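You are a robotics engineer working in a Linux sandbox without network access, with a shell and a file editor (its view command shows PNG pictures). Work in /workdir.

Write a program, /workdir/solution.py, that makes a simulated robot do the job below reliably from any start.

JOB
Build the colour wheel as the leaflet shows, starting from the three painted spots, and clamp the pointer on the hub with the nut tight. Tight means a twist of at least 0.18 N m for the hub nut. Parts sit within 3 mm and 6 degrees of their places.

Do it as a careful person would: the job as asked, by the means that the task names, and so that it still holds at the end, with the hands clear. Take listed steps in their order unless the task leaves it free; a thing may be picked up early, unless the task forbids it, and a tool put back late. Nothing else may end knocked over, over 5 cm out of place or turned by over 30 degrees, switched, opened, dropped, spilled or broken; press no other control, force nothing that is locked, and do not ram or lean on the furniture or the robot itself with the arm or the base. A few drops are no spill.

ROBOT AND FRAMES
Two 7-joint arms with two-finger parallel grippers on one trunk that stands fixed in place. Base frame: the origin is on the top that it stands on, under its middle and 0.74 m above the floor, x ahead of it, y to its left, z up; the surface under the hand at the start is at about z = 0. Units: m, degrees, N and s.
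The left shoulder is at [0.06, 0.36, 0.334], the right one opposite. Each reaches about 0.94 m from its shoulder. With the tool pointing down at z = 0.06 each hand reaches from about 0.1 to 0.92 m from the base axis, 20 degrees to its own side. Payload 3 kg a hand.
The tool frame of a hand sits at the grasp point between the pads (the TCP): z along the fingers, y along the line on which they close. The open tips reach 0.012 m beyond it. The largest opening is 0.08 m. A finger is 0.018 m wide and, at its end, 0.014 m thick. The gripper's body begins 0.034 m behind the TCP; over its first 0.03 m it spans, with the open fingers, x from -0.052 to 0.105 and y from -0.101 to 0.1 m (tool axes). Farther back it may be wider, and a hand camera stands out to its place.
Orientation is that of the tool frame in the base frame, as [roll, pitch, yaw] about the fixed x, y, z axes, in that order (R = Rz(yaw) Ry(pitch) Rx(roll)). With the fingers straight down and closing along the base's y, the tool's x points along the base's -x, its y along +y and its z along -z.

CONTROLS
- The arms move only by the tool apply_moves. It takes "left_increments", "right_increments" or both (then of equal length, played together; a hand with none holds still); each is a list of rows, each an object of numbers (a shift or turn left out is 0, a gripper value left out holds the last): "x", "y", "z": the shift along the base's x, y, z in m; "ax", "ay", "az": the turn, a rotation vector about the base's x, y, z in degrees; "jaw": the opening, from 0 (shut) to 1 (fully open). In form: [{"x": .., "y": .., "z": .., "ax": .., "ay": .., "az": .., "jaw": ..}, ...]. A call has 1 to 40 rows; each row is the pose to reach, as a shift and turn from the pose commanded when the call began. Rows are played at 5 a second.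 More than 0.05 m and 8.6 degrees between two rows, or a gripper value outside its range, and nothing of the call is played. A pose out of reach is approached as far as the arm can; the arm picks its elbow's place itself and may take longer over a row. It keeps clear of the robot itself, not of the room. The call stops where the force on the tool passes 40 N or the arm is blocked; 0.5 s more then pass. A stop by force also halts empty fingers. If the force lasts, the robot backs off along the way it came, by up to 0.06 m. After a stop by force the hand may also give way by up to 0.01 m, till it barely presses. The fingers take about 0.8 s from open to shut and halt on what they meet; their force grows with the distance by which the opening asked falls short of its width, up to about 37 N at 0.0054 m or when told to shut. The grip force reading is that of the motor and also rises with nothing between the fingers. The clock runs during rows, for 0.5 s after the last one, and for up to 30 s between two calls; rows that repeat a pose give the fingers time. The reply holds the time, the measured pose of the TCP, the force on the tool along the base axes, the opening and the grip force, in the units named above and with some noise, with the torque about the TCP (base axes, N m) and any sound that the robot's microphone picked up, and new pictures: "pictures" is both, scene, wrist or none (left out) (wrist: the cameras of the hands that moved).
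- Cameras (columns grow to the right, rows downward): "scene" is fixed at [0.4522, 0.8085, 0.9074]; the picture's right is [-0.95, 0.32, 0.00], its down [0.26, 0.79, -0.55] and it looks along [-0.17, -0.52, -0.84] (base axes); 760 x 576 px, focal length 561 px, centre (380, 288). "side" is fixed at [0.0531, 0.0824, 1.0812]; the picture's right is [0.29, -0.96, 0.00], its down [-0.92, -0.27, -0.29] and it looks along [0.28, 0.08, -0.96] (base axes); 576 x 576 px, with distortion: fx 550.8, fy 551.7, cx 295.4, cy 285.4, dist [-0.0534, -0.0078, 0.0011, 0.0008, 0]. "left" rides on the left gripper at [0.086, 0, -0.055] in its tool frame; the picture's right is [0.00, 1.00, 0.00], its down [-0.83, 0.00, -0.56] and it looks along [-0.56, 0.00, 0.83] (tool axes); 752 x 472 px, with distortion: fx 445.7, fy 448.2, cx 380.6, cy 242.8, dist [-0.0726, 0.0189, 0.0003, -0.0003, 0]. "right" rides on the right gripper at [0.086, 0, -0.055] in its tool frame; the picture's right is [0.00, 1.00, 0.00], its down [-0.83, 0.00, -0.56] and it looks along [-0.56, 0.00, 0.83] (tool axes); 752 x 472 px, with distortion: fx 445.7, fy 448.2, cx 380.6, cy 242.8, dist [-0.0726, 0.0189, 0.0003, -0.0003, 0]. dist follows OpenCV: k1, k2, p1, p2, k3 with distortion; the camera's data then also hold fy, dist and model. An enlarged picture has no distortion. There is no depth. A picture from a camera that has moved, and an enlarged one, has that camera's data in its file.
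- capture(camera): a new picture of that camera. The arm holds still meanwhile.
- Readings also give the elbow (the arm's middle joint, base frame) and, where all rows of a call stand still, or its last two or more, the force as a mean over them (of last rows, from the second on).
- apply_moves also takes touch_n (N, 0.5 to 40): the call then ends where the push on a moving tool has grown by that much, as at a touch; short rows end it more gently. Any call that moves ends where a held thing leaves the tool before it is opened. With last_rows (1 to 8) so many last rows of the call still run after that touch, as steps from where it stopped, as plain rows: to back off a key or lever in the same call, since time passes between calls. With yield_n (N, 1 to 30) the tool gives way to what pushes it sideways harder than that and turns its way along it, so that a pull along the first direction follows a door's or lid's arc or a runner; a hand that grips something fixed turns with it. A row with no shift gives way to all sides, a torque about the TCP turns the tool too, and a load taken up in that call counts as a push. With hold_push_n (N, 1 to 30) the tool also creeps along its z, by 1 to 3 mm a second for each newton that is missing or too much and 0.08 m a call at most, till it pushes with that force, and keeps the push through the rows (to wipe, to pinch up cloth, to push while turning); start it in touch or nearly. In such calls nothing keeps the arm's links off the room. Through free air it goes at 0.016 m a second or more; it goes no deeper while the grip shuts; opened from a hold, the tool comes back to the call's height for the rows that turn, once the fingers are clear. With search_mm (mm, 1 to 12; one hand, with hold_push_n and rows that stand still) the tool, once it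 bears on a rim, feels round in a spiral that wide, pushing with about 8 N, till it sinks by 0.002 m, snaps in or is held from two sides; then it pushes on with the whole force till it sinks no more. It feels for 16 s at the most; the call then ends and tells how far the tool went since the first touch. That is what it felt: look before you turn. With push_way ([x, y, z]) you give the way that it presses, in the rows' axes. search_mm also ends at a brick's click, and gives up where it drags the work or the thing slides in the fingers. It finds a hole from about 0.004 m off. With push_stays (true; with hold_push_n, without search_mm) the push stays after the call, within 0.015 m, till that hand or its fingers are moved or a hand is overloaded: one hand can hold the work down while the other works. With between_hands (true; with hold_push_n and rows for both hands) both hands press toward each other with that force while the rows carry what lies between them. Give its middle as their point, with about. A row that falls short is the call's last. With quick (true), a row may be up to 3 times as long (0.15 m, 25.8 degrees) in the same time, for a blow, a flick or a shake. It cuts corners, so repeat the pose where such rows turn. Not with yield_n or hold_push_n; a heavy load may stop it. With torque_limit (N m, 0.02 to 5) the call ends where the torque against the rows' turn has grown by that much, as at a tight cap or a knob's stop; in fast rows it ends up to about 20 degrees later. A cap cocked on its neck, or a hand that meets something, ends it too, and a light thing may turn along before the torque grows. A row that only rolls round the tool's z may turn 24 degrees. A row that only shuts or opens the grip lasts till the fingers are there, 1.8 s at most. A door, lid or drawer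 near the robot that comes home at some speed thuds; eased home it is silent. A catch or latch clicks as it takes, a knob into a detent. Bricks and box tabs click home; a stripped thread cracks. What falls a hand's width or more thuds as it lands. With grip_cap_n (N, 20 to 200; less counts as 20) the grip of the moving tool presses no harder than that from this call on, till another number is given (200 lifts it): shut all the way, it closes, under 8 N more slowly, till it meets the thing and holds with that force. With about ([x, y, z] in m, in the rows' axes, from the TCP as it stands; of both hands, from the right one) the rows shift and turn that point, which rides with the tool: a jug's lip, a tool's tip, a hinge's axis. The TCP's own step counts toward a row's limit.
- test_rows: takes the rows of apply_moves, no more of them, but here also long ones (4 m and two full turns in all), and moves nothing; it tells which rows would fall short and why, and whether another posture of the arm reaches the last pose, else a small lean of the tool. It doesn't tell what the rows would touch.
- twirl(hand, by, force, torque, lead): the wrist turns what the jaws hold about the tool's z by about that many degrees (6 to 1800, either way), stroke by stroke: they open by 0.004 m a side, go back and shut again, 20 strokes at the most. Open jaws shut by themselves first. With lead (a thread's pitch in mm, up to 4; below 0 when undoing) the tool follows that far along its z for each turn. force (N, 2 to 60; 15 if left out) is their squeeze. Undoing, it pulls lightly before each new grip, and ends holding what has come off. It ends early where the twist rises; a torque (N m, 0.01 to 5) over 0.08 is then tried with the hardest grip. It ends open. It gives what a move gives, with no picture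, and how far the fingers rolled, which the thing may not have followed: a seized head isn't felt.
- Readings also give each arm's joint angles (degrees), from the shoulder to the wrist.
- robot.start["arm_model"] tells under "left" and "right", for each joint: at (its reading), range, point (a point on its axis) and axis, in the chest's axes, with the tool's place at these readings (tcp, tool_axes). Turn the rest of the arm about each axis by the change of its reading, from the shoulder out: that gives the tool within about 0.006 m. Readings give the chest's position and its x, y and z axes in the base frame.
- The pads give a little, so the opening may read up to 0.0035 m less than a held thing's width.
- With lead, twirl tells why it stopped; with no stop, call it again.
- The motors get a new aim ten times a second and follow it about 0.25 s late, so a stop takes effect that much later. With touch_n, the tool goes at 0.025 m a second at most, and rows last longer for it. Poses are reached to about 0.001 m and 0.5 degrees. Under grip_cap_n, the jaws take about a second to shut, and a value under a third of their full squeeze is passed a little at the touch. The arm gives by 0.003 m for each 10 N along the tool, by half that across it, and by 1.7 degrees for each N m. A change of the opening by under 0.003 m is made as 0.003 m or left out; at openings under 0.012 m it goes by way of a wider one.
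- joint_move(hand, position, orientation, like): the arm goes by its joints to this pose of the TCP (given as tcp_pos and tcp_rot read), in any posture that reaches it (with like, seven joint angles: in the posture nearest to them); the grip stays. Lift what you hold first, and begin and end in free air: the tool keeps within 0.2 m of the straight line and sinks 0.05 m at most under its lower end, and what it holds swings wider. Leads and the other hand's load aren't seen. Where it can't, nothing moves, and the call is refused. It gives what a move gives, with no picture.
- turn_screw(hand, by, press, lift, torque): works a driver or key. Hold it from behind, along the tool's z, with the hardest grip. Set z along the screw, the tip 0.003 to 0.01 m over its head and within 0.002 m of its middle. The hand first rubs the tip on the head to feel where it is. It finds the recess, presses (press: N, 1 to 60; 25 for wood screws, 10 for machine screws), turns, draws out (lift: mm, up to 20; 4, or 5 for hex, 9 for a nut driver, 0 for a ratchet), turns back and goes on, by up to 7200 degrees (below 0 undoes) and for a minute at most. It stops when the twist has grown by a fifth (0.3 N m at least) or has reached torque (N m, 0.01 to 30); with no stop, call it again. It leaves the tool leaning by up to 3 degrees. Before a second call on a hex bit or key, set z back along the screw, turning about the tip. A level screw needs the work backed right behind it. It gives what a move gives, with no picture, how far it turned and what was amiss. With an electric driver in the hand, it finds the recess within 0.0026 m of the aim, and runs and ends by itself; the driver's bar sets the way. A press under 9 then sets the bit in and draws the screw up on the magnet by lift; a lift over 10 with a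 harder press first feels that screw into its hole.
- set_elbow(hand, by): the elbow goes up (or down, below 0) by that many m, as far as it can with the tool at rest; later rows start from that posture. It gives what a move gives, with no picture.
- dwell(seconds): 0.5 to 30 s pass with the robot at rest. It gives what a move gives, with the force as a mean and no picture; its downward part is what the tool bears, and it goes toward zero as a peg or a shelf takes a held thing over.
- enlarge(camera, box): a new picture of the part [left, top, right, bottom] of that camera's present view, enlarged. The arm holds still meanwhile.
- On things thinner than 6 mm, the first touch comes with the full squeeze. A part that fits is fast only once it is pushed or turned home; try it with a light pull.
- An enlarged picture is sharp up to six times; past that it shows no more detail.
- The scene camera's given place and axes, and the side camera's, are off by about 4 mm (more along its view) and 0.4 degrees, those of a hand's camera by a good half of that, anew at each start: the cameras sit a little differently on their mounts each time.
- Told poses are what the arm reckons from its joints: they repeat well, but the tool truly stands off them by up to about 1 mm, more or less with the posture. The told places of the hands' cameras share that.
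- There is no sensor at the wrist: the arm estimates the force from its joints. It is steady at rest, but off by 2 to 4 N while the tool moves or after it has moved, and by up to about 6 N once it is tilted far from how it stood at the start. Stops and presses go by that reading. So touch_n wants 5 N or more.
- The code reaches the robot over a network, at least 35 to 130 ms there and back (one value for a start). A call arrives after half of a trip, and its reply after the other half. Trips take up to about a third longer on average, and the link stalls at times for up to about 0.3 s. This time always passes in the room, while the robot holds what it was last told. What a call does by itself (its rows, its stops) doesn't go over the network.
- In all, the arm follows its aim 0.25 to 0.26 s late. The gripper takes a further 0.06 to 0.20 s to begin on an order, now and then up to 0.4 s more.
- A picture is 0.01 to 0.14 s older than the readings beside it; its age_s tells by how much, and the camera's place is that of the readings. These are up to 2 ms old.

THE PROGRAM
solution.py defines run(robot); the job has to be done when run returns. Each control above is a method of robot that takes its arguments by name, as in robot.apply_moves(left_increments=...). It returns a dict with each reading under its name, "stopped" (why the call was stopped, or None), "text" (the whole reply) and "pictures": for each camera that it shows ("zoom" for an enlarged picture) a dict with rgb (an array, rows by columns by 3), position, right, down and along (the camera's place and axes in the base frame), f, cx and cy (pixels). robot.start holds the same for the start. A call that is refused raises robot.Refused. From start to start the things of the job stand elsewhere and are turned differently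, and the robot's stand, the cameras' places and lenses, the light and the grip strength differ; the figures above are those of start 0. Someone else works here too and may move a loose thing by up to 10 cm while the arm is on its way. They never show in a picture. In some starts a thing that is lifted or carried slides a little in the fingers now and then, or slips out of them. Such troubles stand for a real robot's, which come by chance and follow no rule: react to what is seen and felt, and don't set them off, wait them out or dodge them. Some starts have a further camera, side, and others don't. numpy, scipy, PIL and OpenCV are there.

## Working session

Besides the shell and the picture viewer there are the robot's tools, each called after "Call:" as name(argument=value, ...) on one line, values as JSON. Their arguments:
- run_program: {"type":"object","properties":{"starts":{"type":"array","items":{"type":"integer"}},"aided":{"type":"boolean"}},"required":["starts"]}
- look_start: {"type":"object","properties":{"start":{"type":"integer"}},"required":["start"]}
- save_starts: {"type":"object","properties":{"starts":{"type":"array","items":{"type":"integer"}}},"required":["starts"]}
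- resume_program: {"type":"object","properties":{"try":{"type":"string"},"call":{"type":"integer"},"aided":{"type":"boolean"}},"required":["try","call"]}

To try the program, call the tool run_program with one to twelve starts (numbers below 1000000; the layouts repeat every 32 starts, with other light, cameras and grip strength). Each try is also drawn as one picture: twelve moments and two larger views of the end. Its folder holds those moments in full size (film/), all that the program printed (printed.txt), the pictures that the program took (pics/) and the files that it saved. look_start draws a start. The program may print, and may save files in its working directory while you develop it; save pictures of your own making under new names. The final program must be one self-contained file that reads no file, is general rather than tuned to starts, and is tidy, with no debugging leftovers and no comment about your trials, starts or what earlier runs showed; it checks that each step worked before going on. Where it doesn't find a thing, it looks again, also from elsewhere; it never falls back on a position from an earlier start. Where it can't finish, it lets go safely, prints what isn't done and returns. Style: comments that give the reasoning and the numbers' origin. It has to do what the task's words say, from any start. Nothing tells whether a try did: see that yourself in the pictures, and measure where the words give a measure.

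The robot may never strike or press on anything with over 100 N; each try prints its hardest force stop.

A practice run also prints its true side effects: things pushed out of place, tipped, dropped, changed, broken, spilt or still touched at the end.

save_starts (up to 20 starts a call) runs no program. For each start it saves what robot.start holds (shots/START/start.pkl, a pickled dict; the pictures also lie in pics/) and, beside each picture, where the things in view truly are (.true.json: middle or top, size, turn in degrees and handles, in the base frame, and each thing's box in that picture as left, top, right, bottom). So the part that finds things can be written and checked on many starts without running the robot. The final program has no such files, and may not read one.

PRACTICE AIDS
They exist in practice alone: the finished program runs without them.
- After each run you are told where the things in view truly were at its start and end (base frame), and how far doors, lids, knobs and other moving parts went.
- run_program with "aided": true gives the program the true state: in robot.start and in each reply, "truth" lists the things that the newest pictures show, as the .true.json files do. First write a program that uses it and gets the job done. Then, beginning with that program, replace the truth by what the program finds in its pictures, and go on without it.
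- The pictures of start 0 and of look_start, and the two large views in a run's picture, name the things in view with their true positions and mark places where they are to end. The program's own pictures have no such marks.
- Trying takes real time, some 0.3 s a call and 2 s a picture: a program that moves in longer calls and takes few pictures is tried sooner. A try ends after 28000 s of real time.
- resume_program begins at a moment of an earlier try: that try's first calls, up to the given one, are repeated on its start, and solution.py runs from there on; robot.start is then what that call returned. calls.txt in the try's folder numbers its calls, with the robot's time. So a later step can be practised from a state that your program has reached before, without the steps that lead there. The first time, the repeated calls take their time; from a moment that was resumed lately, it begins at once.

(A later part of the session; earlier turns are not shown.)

```bash
cd /workdir && cat src/70_scene.py
```

```text
# ---------------------------------------------------------------------------- what lies where

# The leaflet's steps. The hues run round the disc in the order of PARTS, from yellow by way of
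# red to blue, and each tint lies inside the hue that it is made from.
STEPS = (("yellow", "red", "blue"), ("orange", "violet", "green"),
         ("yellow-orange", "red-orange", "red-violet", "blue-violet", "blue-green", "yellow-green"),
         ("primrose", "peach", "rose", "lilac", "sky", "mint"), ("pointer",), ("nut",))
RIB_HEIGHT = 0.0174  # of the ribs' tops above the table: mat, disc and rib together
RESTS = 0.008        # height of the two rests that the pointer is laid out on
# What a part may lie on, as heights above the mat: the mat, a pocket, the ribs, seated tiles.
LEVELS = (0.0, FLOOR - MAT, -MAT, FLOOR - MAT + HUE.thickness)


def places(sense):
    """Each part's pose in the disc's frame; sense is 1 where red lies anticlockwise of yellow."""
    found = {"pointer": frame((BOSS[1] + POINTER.thickness) * Z),
             "nut": frame((BOSS[1] + POINTER.thickness + NUT.thickness) * Z)}
    for shape, (sides, inner, outer) in RINGS.items():
        for k, name in enumerate(name for name in PARTS if SHAPES[name] is shape):
            found[name] = (spin(sense * k * 360 / sides)
                           @ frame(((inner + outer) / 2, 0, FLOOR + shape.thickness)))
    return found


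def colour_miss(name, colour):
    """How unlike a part's colour a measured chroma is; up to about 3 for the part itself."""
    _, hue, saturation = PARTS[name]
    if saturation == 0:
        return abs(colour) / 0.1
    turned = wrap(np.degrees(np.angle(colour)) - hue)
    # Glare washes a colour out but keeps its hue.
    faded = np.log((abs(colour) + 0.02) / (saturation + 0.02))
    return np.hypot(turned / (2 + 1 / saturation), faded / 0.22)


def camera_over(point, height, yaw, tip):
    """The tool pose from which the camera sees a point; at tip = 34 the tool is upright."""
    return frame(point) @ spin(yaw) @ spin(-tip, X) @ frame(height * Z) @ spin(180, X) @ inv(CAMERA)


class Scene:
    """What is known of the table, and the looking that keeps it up to date."""

    def __init__(self, robot):
        self.robot = robot
        self.arms = [Arm(robot, "left"), Arm(robot, "right")]
        self.busy = None     # the arm that is away from its resting place
        self.disc = None     # the disc's pose
        self.leaflet = None  # the leaflet's pose
        self.places = {}     # name: pose in the disc's frame where the part belongs
        self.loose = {}      # name: pose where it was last seen
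        self.seated = {}     # name: pose in the disc's frame where it was put

    def note(self, *a, **k):
        pass

    # ---- the room

    def room(self, arm, without=(), disc=None):
        """The obstacles for one arm. Till they are measured, leaflet and parts get a wide berth."""
        other = self.arms[arm is self.arms[0]]
        disc = self.disc if disc is None else disc
        room = MAST + FENCE + [arm.column] + other.as_obstacles()
        if self.leaflet is None:
            sheet = np.r_[lattice([0.45], (-2, 2), [0]), lattice([0.6], (-2, 2), [0.3])]
        else:
            sheet = place(self.leaflet, lattice([0], np.array([-0.5, 0.5]) * LEAFLET[0], (0, LEAFLET[1])))
        back = sheet[:, 0].max() + 0.03  # the wall stands just behind the leaflet
        room += [Solid(np.r_[sheet, sheet * (0, 1, 1) + back * X, sheet * (0, 1, 0) + back * X], 0.005),
                 Solid(lattice((back, 2), (-2, 2), (-1, 2)))]
        if disc is None:
            return room + [Solid(lattice((-2, 2), (-2, 2), (-1, 0.06)))]
        room.append(Solid(lattice((-2, 2), (-2, 2), (-1, disc[2, 3] + MAT))))
        for radius, top in ((DISC_RADIUS, 0), BOSS, STUD):
            room.append(Solid(place(disc, np.r_[ring(radius, 24) + top * Z, ring(radius, 24) + MAT * Z])))
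        parts = {**self.loose, **{name: disc @ pose for name, pose in self.seated.items()}}
        return room + [Solid(place(pose, SHAPES[name].corners))
                       for name, pose in parts.items() if name not in without]

    def go(self, arm, plans):
        """Move one arm, after sending the other to rest. Returns the index of the plan taken."""
        if self.busy not in (None, arm):
            self.park(self.busy)
        self.busy = arm
        return arm.travel(self.room(arm), plans)

    def park(self, arm):
        """Rest an arm, raised and turned away from the work."""
        base = arm.chain.shoulder * (1, 1, 0)
        plans = [(2 * (70 - away), [frame(base) @ spin(away * np.sign(base[1])) @ frame((0.36, 0, 0.34)) @ DOWN])
                 for away in (70, 55, 40)]
        if arm.travel(self.room(arm), plans) is None:
            raise Setback(f"the {arm.side} arm finds no way to its resting place")
        arm.rest, self.busy = arm.q, None

    def look_at(self, arm, point, height, yaws=range(0, 360, 30), tips=(0, 17, 34)):
        """A picture of a point from the handiest of several sides, or None if none is in reach."""
        tips = tips if arm.load is None else (34,)
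        plans = [(tips.index(tip) * 20, [camera_over(point, height, yaw, tip)])
                 for yaw in yaws for tip in tips]
        return None if self.go(arm, plans) is None else arm.look()

    # ---- the disc

    def covers(self, view, without=None):
        """The bodies that may hide the wheel in a view: the hub, its parts, and the hand's load."""
        bodies = [] if view.arm.load is None else [place(view.tool, view.arm.load)]
        if without == "nut":
            return bodies
        bodies += [place(self.disc, np.r_[ring(radius, 8) + top * Z, ring(radius, 8)])
                   for radius, top in (BOSS, STUD)[without == "pointer":]]
        return bodies + [place(self.disc @ pose, SHAPES[name].corners) for name, pose in self.seated.items()
                         if SHAPES[name] not in RINGS and name != without]

    def match_disc(self, view, disc, reach):
        """Matches of the ribs that are still to be seen, and of the tiles seated between them."""
        covers = self.covers(view)
        tiles = [(SHAPES[name], pose) for name, pose in self.seated.items() if SHAPES[name] in RINGS]
        bodies = [place(disc @ pose, shape.corners) for shape, pose in tiles]
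        found = [match_ribs(view, disc, reach, view.unhidden(covers + bodies))]
        unhidden = view.unhidden(covers)
        for shape, pose in tiles:
            edges = match_edges(view, shape, disc @ pose, reach, unhidden, False)
            found.append(replace(edges, points=place(pose, edges.points)))
        return Matches(view, *(np.concatenate([getattr(m, key) for m in found])
                               for key in ("points", "pixels", "normals")),
                       sum(m.sought for m in found), np.concatenate([m.telling for m in found]))

    def fit_disc(self, view, guess, slack=0.001):
        """The disc's pose as this view shows it, or None where it is not near the guess."""
        step = np.zeros(6)
        for reach in (3 * slack, 2 * slack, 0.0012, 0.0008):
            found = self.match_disc(view, guess @ screw(step), reach)
            if len(found.points) < 25:
                self.note("disc few", view, n=len(found.points))
                return None
            step = solve(lambda s: found.misses(guess @ screw(s)),
                         (slack, slack, slack / 2, 0.1, 0.1, 400 * slack), step)
        pose = guess @ screw(step)
        # Seated tiles lie up to 0.6 mm off the middle of their pockets.
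        allowed = 1 + 0.0006 / view.pixel_size(pose[:3, 3]) * (found.points[:, 2] > 0.001)
        quality = found.confirmed(pose, allowed)
        self.note("disc", view, n=found.sought, q=quality, step=step * [1e3, 1e3, 1e3, 1, 1, 1])
        return pose if quality > 0.6 else None

    def follow_disc(self, view, slack=0.001):
        """Take the disc's pose from the newest view, which shares the arm's present error."""
        pose = self.fit_disc(view, frame((*self.disc[:2, 3], RIB_HEIGHT)) @ spin(heading(self.disc)), slack)
        if pose is None:
            raise Setback("the disc is not where it was")
        self.disc = pose

    def search_disc(self, view):
        """Find the disc anew in a view. The three primaries tell its turn: their spots or tiles."""
        for guess in search(view, RIB_POINTS, RIB_ACROSS, 60, RIB_HEIGHT, 0.1)[:3]:
            options = []
            for sense, k in itertools.product((-1, 1), range(6)):
                disc, layout = guess @ spin(60 * k), self.places or places(sense)
                misses = []
                for name in STEPS[0]:
                    spot = disc @ layout[name] @ frame((0 if name in self.seated else -HUE.thickness) * Z)
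                    points = place(spot, ring(0.015 if name in self.seated else 0.005, 12))
                    if view.shows(points, view.unhidden()).all():
                        colour = np.median(view.sample(view.project(points)[:, None]), (0, 1))
                        misses.append(abs(view.tone(colour) - 0.7 * np.exp(1j * np.radians(PARTS[name][1]))))
                if len(misses) >= 2:
                    options.append((np.mean(misses), disc, layout))
            miss, disc, layout = min(options, key=lambda option: option[0], default=(1, None, None))
            before, self.disc = self.disc, disc
            self.disc = self.fit_disc(view, disc, 0.003) if miss < 0.35 else None
            if self.disc is not None:
                self.places = layout
                return True
            self.disc = before
        return False

    def find_disc(self, arm):
        """Look for the disc where it was, then all over the table in front of the robot."""
        spots = [] if self.disc is None else [(self.disc[:3, 3], 0.33)]
        for point, height in spots + [((0.33, y, 0), 0.45) for y in (0.25, 0, 0.5, -0.25)]:
            view = self.look_at(arm, point, height)
            if view and self.search_disc(view):
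                return view
        raise Setback("the disc is not to be seen")

    def calibrate(self, arm):
        """Find how the camera really sits on the hand, and its white, from views of the disc.

        Views from all sides separate the camera's sideways offset from the disc's place, and
        views at two slants do so for the offset along the tool.
        """
        views = [self.look_at(arm, self.disc[:3, 3], height, range(yaw - 30, yaw + 31, 15), tips)
                 for yaw, height, tips in ((90, 0.3, (0, 17)), (0, 0.2, (34, 17)), (270, 0.24, (0, 17, 34)),
                                           (180, 0.2, (34, 17)), (90, 0.17, (34,)))]
        views = [view for view in views if view]
        poses = [self.fit_disc(view, self.disc, 0.003) for view in views]
        found = [self.match_disc(v, pose, 0.001) for v, pose in zip(views, poses) if pose is not None]
        if len(found) < max(len(views) - 1, 3):
            raise Setback(f"the {arm.side} camera gets too few good views of the disc")
        level = frame((*self.disc[:2, 3], RIB_HEIGHT)) @ spin(heading(self.disc))
        # Unknowns: the disc, the mount, and for each view the arm's own error of about 0.3 mm.
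        x = solve(lambda x: np.concatenate([
            m.misses(frame(x[12 + 3 * k:15 + 3 * k]) @ level @ screw(x[:6]), m.view.told @ screw(x[6:12]))
            for k, m in enumerate(found)]),
            [0.005, 0.005, 0.0004, 0.05, 0.05, 1, 0.003, 0.003, 0.005] + [0.3] * 3 + [0.0003] * 3 * len(found),
            noise=0.3)
        self.disc, arm.mount = level @ screw(x[:6]), x[6:12]
        self.note("mount", None, n=len(found), mount=arm.mount * [1e3, 1e3, 1e3, 1, 1, 1], disc=unscrew(self.disc) * [1e3, 1e3, 1e3, 1, 1, 1])
        grey = np.concatenate([m.view.sample(m.pixels[:, None])[:, 0] for m in found])
        arm.white = np.median(grey[grey.max(1) < 245], 0)

    def sits(self, view, name, close=False):
        """Whether a view shows a part in its place; its height shows only from close by."""
        shape, goal = SHAPES[name], self.disc @ self.seated[name]
        play, twist = (0.001, 2) if shape in RINGS else (0.0004, 15 if shape is NUT else 4)
        rise, tip = (0.002, 3 if shape in RINGS else 1) if close else (0.0002, 0.1)
        pose, quality = fit_part(view, shape, goal, (play, play, rise, tip, tip, twist), 0.003,
                                 view.unhidden(self.covers(view, name)), False)
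        off = inv(goal) @ pose
        lift = (place(off, shape.top) - shape.top)[:, 2].max()
        self.note("check", view, name=name, q=quality, pose=pose, lift=lift * 1e3, d=unscrew(off) * [1e3, 1e3, 1e3, 1, 1, 1], close=close)
        # A tile that has caught on a rib has a corner 4 mm too high.
        return (quality > 0.6 and lift < 0.0028 and np.linalg.norm(off[:2, 3]) < 0.0025
                and (shape is NUT or abs(heading(off)) < 5))

    # ---- the loose parts

    def resting(self, shape):
        """The height of a part's top as it lies on the mat."""
        return self.disc[2, 3] + MAT + shape.thickness

    def on_disc(self, pose):
        return np.linalg.norm((pose - self.disc)[:2, 3]) < DISC_RADIUS

    def notice(self, views, levels=(None,), names=PARTS):
        """Look for the parts in some views and record where they lie. Returns the names found.

        Where no levels are given, the parts are taken to lie on the mat, the pointer on its rests.
        """
        seen = []
        shapes = [shape for shape in GRIPS if any(SHAPES[name] is shape for name in set(names) - set(self.seated))]
        for view, shape, level in itertools.product(views, shapes, levels):
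            unhidden = view.unhidden()
            level = RESTS * (shape is POINTER) if level is None else level
            kin = [name for name in PARTS if SHAPES[name] is shape]
            for guess in search(view, shape.edge, shape.outward, shape.period,
                                self.resting(shape) + level, 0.35)[:40]:
                colour = view.colour(shape, guess, unhidden)
                tone = view.tone(colour)
                if (min(colour_miss(name, tone) for name in kin) > 4
                        or shape is POINTER and colour.max() > 0.7 * view.arm.white.max()
                        or shape is NUT and self.on_mark(guess)):
                    continue
                roll = 1 if shape is POINTER else 4  # the pointer is too narrow to show its roll
                sunk = self.on_disc(guess) and level < -MAT - 0.002
                pose, quality = fit_part(view, shape, guess, (0.003, 0.003, 0.002, roll, 4, 5), 0.004,
                                         unhidden, not sunk)
                floor = self.disc[2, 3] + FLOOR if self.on_disc(pose) else 0
                pose = raised(pose, max(floor - place(pose, shape.corners)[:, 2].min(), 0))
                share = view.shows(place(pose, shape.edge), unhidden).mean()
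                if quality > 0.82 and share > 0.7:
                    seen.append((quality + 0.2 * share, shape, pose, tone))
        distinct = []
        for item in sorted(seen, key=lambda item: -item[0]):
            if all(np.linalg.norm((item[2] - other[2])[:2, 3]) > 0.02 for other in distinct):
                distinct.append(item)
        # Each name goes to one thing only; nearness to its last place settles close colours.
        known = {**self.loose, **{name: self.disc @ pose for name, pose in self.seated.items()}}
        cost = np.array([[colour_miss(name, tone) - 2 * (name in known and distance(known[name], pose) < 0.02)
                          if SHAPES[name] is shape else 99 for name in PARTS]
                         for _, shape, pose, tone in distinct]).reshape(-1, len(PARTS))
        found = []
        for i, j in zip(*linear_sum_assignment(np.minimum(cost, 5))):
            name = list(PARTS)[j]
            if cost[i, j] < 4 and name not in self.seated:
                self.loose[name] = distinct[i][2]
                found.append(name)
                self.note("part", None, name=name, pose=distinct[i][2], cost=cost[i, j], q=distinct[i][0], tone=(np.degrees(np.angle(distinct[i][3])), abs(distinct[i][3])))
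        return found

    def on_mark(self, pose):
        """The boss and the painted spots are as round and as wide as the nut."""
        marks = [self.disc] + [self.disc @ self.places[name] for name in STEPS[0]]
        return any(np.linalg.norm((pose - mark)[:2, 3]) < 0.01 for mark in marks)

    def hunt(self, name, last=None):
        """Look for a part from above: round where it was last, then over the whole table."""
        spots = [self.disc[:3, 3] + (x, y, 0) for y in (0.3, 0, -0.3, 0.5, -0.5) for x in (-0.1, 0.08)]
        if last is not None:
            last = np.r_[last[:2], self.disc[2, 3]]
            spots = [last] + sorted(spots, key=lambda spot: np.linalg.norm(spot - last))
        self.loose.pop(name, None)
        for spot in spots:
            nearer = sorted(self.arms, key=lambda arm: abs(np.linalg.norm(spot - arm.chain.shoulder) - 0.6))
            view = self.look_at(nearer[0], spot, 0.3) or self.look_at(nearer[1], spot, 0.3)
            if view and (name in self.notice([view]) or name in self.notice([view], LEVELS, [name])):
                return
        raise Setback(f"the {name} is not to be found")

    def survey(self):
        """Find the disc, calibrate both cameras on it, and find the leaflet and the parts."""
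        views = [self.find_disc(self.arms[0])]
        for arm, side in zip(self.arms, (1, -1)):
            self.calibrate(arm)
            if self.leaflet is None:
                views.append(self.look_at(arm, self.disc[:3, 3] + 0.2 * X, 0.42, (90, 75, 105), (34, 17)))
                self.leaflet = find_leaflet([view for view in views if view], self.disc)
                self.note("leaflet", None, pose=self.leaflet)
            views += [self.look_at(arm, self.disc[:3, 3] + (x, side * 0.3, 0), 0.36, (90, 270))
                      for x in (0.06, -0.08)]
        self.notice([view for view in views if view])
```

```bash
cd /workdir && cat src/00_head.py src/20_room.py src/30_arm.py
```

```text
"""Build the colour wheel: 18 tiles into the disc's pockets, then the pointer and the nut.

All measuring is done with the hand cameras, by fitting models of the parts to the pictures.
Poses are 4 x 4 matrices in the base frame; lengths are in metres and angles in degrees.
"""
import itertools
from collections import Counter
from contextlib import suppress
from dataclasses import dataclass, replace

import cv2
import numpy as np
from scipy import ndimage
from scipy.optimize import least_squares, linear_sum_assignment
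from scipy.spatial import ConvexHull
from scipy.spatial.transform import Rotation


class Stuck(Exception):
    """The job cannot be carried on; the message says why."""


class Setback(Exception):
    """A move or a grip did not work out: take stock and plan anew."""


# ---------------------------------------------------------------------------- geometry

X, Y, Z = np.eye(3)
inv = np.linalg.inv


def unit(v):
    return v / np.maximum(np.linalg.norm(v, axis=-1, keepdims=True), 1e-12)


def dot(a, b):
    return np.sum(a * b, axis=-1)


def wrap(degrees, period=360.0):
    return (degrees + period / 2) % period - period / 2


def turn(axis, degrees):
    """Rotation matrices about one unit axis, for one angle or an array of them."""
    a = np.radians(np.asarray(degrees, float))[..., None, None]
    k = np.cross(np.eye(3), axis)
    return np.eye(3) + np.sin(a) * k + (1 - np.cos(a)) * (k @ k)


def angle_about(axis, a, b):
    """The turn about an axis that brings vector a round to vector b."""
    return np.degrees(np.arctan2(dot(axis, np.cross(a, b)),
                                 dot(a, b) - dot(axis, a) * dot(axis, b)))


def frame(position=(0, 0, 0), rot=np.eye(3)):
    pose = np.eye(4)
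    pose[:3, :3], pose[:3, 3] = rot, position
    return pose


def spin(degrees, axis=Z):
    return frame(rot=turn(axis, degrees))


def screw(step):
    """The pose for a shift (first three numbers) and a rotation vector in degrees (last three)."""
    return frame(step[:3], cv2.Rodrigues(np.radians(step[3:6]))[0])


def unscrew(pose):
    return np.r_[pose[:3, 3], Rotation.from_matrix(pose[:3, :3]).as_rotvec(degrees=True)]


def place(pose, points):
    return np.asarray(points, float) @ pose[:3, :3].T + pose[:3, 3]


def raised(pose, height):
    return frame(height * Z) @ pose


def heading(pose):
    return np.degrees(np.arctan2(pose[1, 0], pose[0, 0]))


def slant(pose):
    """How far a pose's z axis is from the vertical."""
    return np.degrees(np.arccos(min(abs(pose[2, 2]), 1.0)))


def distance(a, b):
    return np.linalg.norm(a[:3, 3] - b[:3, 3])


def ring(radius, count, start=0.0):
    """Corners of a regular polygon in the plane z = 0, anticlockwise."""
    return radius * turn(Z, start + np.arange(count) * 360 / count)[:, :, 0]


def lattice(xs, ys, zs):
    return np.array(list(itertools.product(xs, ys, zs)), float)


# ---------------------------------------------------------------------------- obstacles

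class Solid:
    """A convex obstacle, the hull of some corners, grown by a margin."""

    def __init__(self, corners, margin=0.0):
        self.planes = np.unique(ConvexHull(corners).equations.round(6), axis=0)
        self.margin = margin
        self.low, self.high = np.min(corners, 0), np.max(corners, 0)

    def gap(self, points):
        return (points @ self.planes[:, :3].T + self.planes[:, 3]).max(-1) - self.margin


class Rod:
    """An obstacle made of all points within a radius of a line piece."""

    def __init__(self, start, end, radius):
        self.start, self.along = np.array(start, float), np.subtract(end, start)
        self.margin = radius
        self.low, self.high = np.minimum(start, end), np.maximum(start, end)

    def gap(self, points):
        share = np.clip((points - self.start) @ self.along / dot(self.along, self.along), 0, 1)
        return np.linalg.norm(points - self.start - share[..., None] * self.along, axis=-1) - self.margin


AMPLE = 0.03  # gaps wider than this are all equally good


def clearance(room, points, radii=0.0):
    """The smallest gap of each row of balls (rows x balls x 3) to any obstacle, at most AMPLE."""
    radii = np.broadcast_to(radii, points.shape[:2])
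    low, high = points - (radii + AMPLE)[..., None], points + (radii + AMPLE)[..., None]
    least = np.full(points.shape[:2], AMPLE)
    for thing in room:
        near = ((high > thing.low - thing.margin) & (low < thing.high + thing.margin)).all(-1)
        if near.any():
            least[near] = np.minimum(least[near], thing.gap(points[near]) - radii[near])
    return least.min(1)


# The robot's own camera mast and its foot bracket stand between the arms and lean backwards.
MAST = [Rod((0.01, 0, 0), (0.01, 0, 0.05), 0.055), Rod((0.02, 0, 0), (-0.2, 0, 1.1), 0.06),
        Rod((0.055, 0, 0.105), (-0.1, 0, 0.105), 0.04)]
# The arms stay over the table, where the room's other furniture is not.
FENCE = [Solid(lattice((-2, 2), (0.92, 2), (-1, 2))), Solid(lattice((-2, 2), (-2, -0.8), (-1, 2))),
         Solid(lattice((-2, -0.28), (-2, 2), (-1, 2)))]

# Points on the hand in the tool frame: palm, body, the box on its back and the camera.
HAND = np.concatenate([
    lattice((-0.02, 0, 0.02), np.linspace(-0.092, 0.092, 11), [-0.034]),
    lattice((-0.024, 0.024), np.linspace(-0.101, 0.101, 9), (-0.043, -0.075, -0.11)),
    lattice((-0.052,), (-0.015, 0.015), (-0.045, -0.083)),
    lattice((0.045, 0.07, 0.105), (-0.014, 0.014), (-0.048, -0.082))])
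TIP = 0.012      # the finger tips lie this far beyond the TCP
FULL_JAW = 0.08
# One finger, its pad in the plane y = 0: 18 x 14.3 mm at the tip, thicker towards the palm.
FINGER = np.concatenate([
    lattice(np.linspace(-0.009, 0.009, 5), np.linspace(0, 0.0143, 4), [TIP]),
    lattice((-0.009, 0, 0.009), (0, 0.0143), [-0.0055]),
    lattice((-0.0105, 0, 0.0105), (0, 0.0253), (-0.022, -0.034))])


def fingers(opening):
    one = FINGER + opening / 2 * Y
    return one, one * (1, -1, 1)


def hand_points(opening, load=None):
    return np.concatenate([HAND, *fingers(opening)] + ([] if load is None else [load]))


def hand_clearance(room, poses, points):
    poses = np.asarray(poses)
    return clearance(room, points @ poses[:, :3, :3].transpose(0, 2, 1) + poses[:, None, :3, 3])


# ---------------------------------------------------------------------------- moving an arm

DOWN = frame(rot=np.diag([-1.0, 1.0, -1.0]))  # fingers down, camera towards the robot
# The hand camera in the tool frame, with its axes right, down and along the view.
CAMERA = frame((0.086, 0, -0.055), np.array([[0, 1, 0], [-0.828, 0, -0.561], [-0.561, 0, 0.828]]).T)
# Cost of a degree in each joint: the shoulder moves the whole arm, the wrist very little.
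JOINT_WEIGHT = np.array([1.0, 1.0, 0.7, 1.0, 0.4, 0.6, 0.3])
SELF_GAP = 0.107  # the controller keeps the hand this far from the axis of an arm's column
TOUCH = 14        # N, twice the worst error of the force reading during a move
CARRY = 0.085     # height of the TCP on the way: a held tile clears the stud by 1 cm
EMPTY = 0.012     # no grip on a part is as narrow as this


class Arm:
    """One arm: its latest readings, the planning of its moves, and its camera."""

    def __init__(self, robot, side):
        start = robot.start
        self.robot, self.side = robot, side
        self.chain = chain = Chain(start["arm_model"][side], np.array(start["chest position"]),
                                   start["chest axes"])
        self.column = Rod(chain.shoulder * (1, 1, 0), chain.shoulder, SELF_GAP)
        # Balls round elbow, forearm and wrist, as (link, centre at the start, radius).
        balls = [(3, chain.elbow + s * chain.axes[3], 0.065) for s in (-0.04, 0.04)]
        balls += [(3, chain.elbow + s * (chain.wrist - chain.elbow), 0.07) for s in (0.25, 0.5, 0.75)]
        balls += [(4, chain.wrist + s * chain.axes[5], 0.06) for s in (-0.06, 0, 0.06)]
        balls += [(6, chain.tcp - s * chain.tool[:, 2], 0.055) for s in (0.15, 0.21, 0.26)]
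        self.ball_link, centres, self.ball_radius = map(np.array, zip(*balls))
        self.ball_centre = np.c_[centres, np.ones(len(balls))]
        self.mount = np.zeros(6)  # correction of the camera's told pose, in its own frame
        self.white = np.ones(3)   # colour of the grey disc in this camera
        self.load = None          # corners of the thing held, in the tool frame
        self.read(start)
        self.rest = self.q        # where it stands while the other arm works

    def read(self, reply):
        own = {key[len(self.side) + 1:]: value for key, value in reply.items()
               if key.startswith(self.side + "_")}
        rot = Rotation.from_euler("xyz", own["tcp_rot"], degrees=True).as_matrix()
        self.pose = frame(own["tcp_pos"], rot)
        self.q = np.array(own["joint angles"], float)
        self.force = np.array(own["contact_force"], float)
        self.opening = own["opening"]
        self.stopped = reply["stopped"]
        if self.load is not None and self.opening < EMPTY:
            self.load = None
            raise Setback("a part slipped out of the fingers")
        return reply

    def as_obstacles(self):
        """The resting arm, with the 3 cm that the controller keeps between the arms."""
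        chain, moved = self.chain, self.chain.links(self.rest)[0]
        axle = moved[0, :3, :3] @ chain.axes[1] * 0.045
        joints = [chain.shoulder, place(moved[2], chain.elbow), place(moved[4], chain.wrist),
                  place(moved[6], chain.tcp - 0.2 * chain.tool[:, 2]), place(moved[6], chain.tcp)]
        return [self.column, Rod(chain.shoulder - axle, chain.shoulder + axle, 0.1),
                *(Rod(a, b, r) for a, b, r in zip(joints, joints[1:], (0.1, 0.13, 0.12, 0.14)))]

    # ---- planning

    def link_clearance(self, room, q):
        moved = self.chain.links(q)[:, self.ball_link]
        return clearance(room, (moved @ self.ball_centre[..., None])[..., :3, 0], self.ball_radius)

    def clearance(self, room, q):
        hand = hand_clearance(room, self.chain.forward(q), hand_points(self.opening, self.load))
        return np.minimum(hand, self.link_clearance(room, q))

    def postures(self, room, poses):
        """Postures at the first pose from which the arm can go on through the others.

        Returns a few (cost, posture), cheapest first. Straight moves let the elbow sink back
        into the arm's plane, so postures with joint 3 near zero cost least. A tightly folded
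        arm follows its aim less well.
        """
        first = now = None
        for pose in poses:
            q = self.chain.inverse(pose)
            q = q[(self.chain.slack(q) > 4) & (np.abs(q[:, 2]) < 75)]
            q = q[self.link_clearance(room, q) > 0] if len(q) else q
            if not len(q):
                return []
            if first is None:
                first, now, slack = q, q, self.chain.slack(q)
                continue
            # A straight move takes the nearest posture; one further off is another branch.
            change = np.abs(now[:, None] - q[None]).max(-1)
            fine = change.min(1) < 35
            first, now = first[fine], q[change.argmin(1)[fine]]
            slack = np.minimum(slack[fine], self.chain.slack(now))
        cost = (np.abs(first[:, 2]) + 0.25 * np.abs(first[:, 4]) + 3 * np.maximum(15 - slack, 0)
                + 1.5 * np.maximum(now[:, 3] - 150, 0)
                + 0.1 * np.linalg.norm((first - self.q) * JOINT_WEIGHT, axis=1))
        best = []
        for i in np.argsort(cost):
            if len(best) < 3 and all(np.abs(first[i] - q).max() > 60 for _, q in best):
                best.append((cost[i], first[i]))
        return best

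    def passable(self, room, a, b):
        """Whether turning the joints evenly from a to b keeps clear, and a load low and level."""
        q = np.linspace(a, b, 3 + int(np.abs((b - a) * JOINT_WEIGHT).max() / 1.5))
        if self.load is not None:
            poses = self.chain.forward(q)
            for track, allowed in ((poses[:, 2, 3], 0.02), (poses[:, 2, 2], 0.1)):
                if np.abs(track - np.linspace(track[0], track[-1], len(q))).max() > allowed:
                    return False
        gaps = self.clearance(room, q)
        return gaps.min() >= min(0.012, gaps[0] - 0.002, gaps[-1] - 0.002) and gaps.min() > -0.01

    def halfway(self, room, a, b):
        """Clear postures near the middle of a and b, with the tool's height and slant between."""
        ends, middle = self.chain.forward([a, b]), self.chain.forward((a + b) / 2)[0]
        axis = unit(ends[:, :3, 2].sum(0))
        level = Rotation.align_vectors([axis], [middle[:3, 2]])[0].as_matrix()
        middle = frame((*middle[:2, 3], ends[:, 2, 3].mean()), level @ middle[:3, :3])
        shifts = np.concatenate([[0 * Z]] + [np.r_[ring(r, 8), [r * Z]] for r in (0.03, 0.07, 0.12, 0.2)])
        poses = np.array([frame(shift) @ middle for shift in shifts])
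        poses = poses[hand_clearance(room, poses, hand_points(self.opening, self.load)) > 0.02]
        found = []
        for pose in poses[:8]:
            q = self.chain.inverse(pose, 4.0)
            q = q[self.chain.slack(q) > 3]
            off = np.linalg.norm((q - (a + b) / 2) * JOINT_WEIGHT, axis=1)
            for i in np.argsort(off)[:8:2]:
                if self.link_clearance(room, q[i])[0] > 0.012:
                    found.append((off[i], q[i]))
                    break
        return [q for _, q in sorted(found, key=lambda item: item[0])[:2]]

    def route(self, room, a, b, depth=4):
        """Postures that lead from a to b, found by bending the way at its middle; or None."""
        if self.passable(room, a, b):
            return [b]
        for via in self.halfway(room, a, b) if depth else []:
            first = self.route(room, a, via, depth - 1)
            second = first and self.route(room, via, b, depth - 1)
            if second:
                return first + second
        return None

    # ---- moving

    def travel(self, room, plans):
        """Go to the first pose of the best plan; a plan is (cost, poses to be reached in turn).

        Returns the index of the plan taken, or None where none can be reached.
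        """
        options = [(cost + extra, i, q) for i, (extra, poses) in enumerate(plans)
                   for cost, q in self.postures(room, poses)]
        for _, i, goal in sorted(options, key=lambda option: option[0])[:8]:
            way = self.route(room, self.q, goal)
            while way:
                skip = next((k for k in range(len(way) - 1, 0, -1)
                             if self.passable(room, self.q, way[k])), 0)
                way = way[skip + 1:] if self.swing(way[skip]) else None
            if way is not None:
                return i
        return None

    def swing(self, goal):
        """Turn the joints evenly to a posture. With a load, a long move may only be taken in parts."""
        for _ in range(5):
            share = next((share for share in (1, 0.7, 0.5, 0.3, 0.15)
                          if self.joint_move(self.q + share * (goal - self.q))), None)
            if share in (1, None):
                break
            self.note("split", None, share=share, q=self.q, goal=goal)
        if share != 1: self.note("refused", None, a=self.q, b=goal)
        return share == 1

    def joint_move(self, q):
        pose = self.chain.forward(q)[0]
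        euler = Rotation.from_matrix(pose[:3, :3]).as_euler("xyz", degrees=True)
        try:
            self.read(self.robot.joint_move(hand=self.side, position=pose[:3, 3].tolist(),
                                            orientation=euler.tolist(), like=q.tolist()))
        except self.robot.Refused:
            return False
        if self.stopped:
            raise Setback(self.stopped)
        return True

    def rows(self, goal, stride=0.03):
        """Rows for a straight move from the measured pose, which takes up the arm's sag."""
        step = unscrew(frame(goal[:3, 3] - self.pose[:3, 3], goal[:3, :3] @ self.pose[:3, :3].T))
        count = min(int(max(np.linalg.norm(step[:3]) / stride, np.linalg.norm(step[3:]) / 7)) + 1, 40)
        return [dict(zip(("x", "y", "z", "ax", "ay", "az"), (step * k / count).tolist()))
                for k in range(1, count + 1)]

    def play(self, rows, **options):
        try:
            return self.read(self.robot.apply_moves(**{self.side + "_increments": rows}, **options))
        except self.robot.Refused as refusal:
            raise Setback(str(refusal)) from refusal

    def slide(self, goal):
        """A straight move through free air."""
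        self.play(self.rows(goal))
        if self.stopped or distance(self.pose, goal) > 0.004:
            raise Setback(self.stopped or "the arm fell short of its aim")

    def lower(self, goal, beyond=0.0):
        """Go down to a pose or a little beyond, stopping at a touch; gives the height left over."""
        self.play(self.rows(raised(goal, -beyond), 0.003), touch_n=TOUCH)
        return self.pose[2, 3] - goal[2, 3]

    def rise(self):
        """Straight up to carrying height."""
        self.play(self.rows(raised(self.pose, max(CARRY - self.pose[2, 3], 0.04))))

    def set_jaw(self, opening):
        self.play([{"jaw": float(np.clip(opening / FULL_JAW, 0, 1))}])

    def look(self):
        """A picture after a still row, so that it is not older than the end of the last move."""
        return View(self, self.play([{"z": 0.0}], pictures="wrist")["pictures"][self.side])
```

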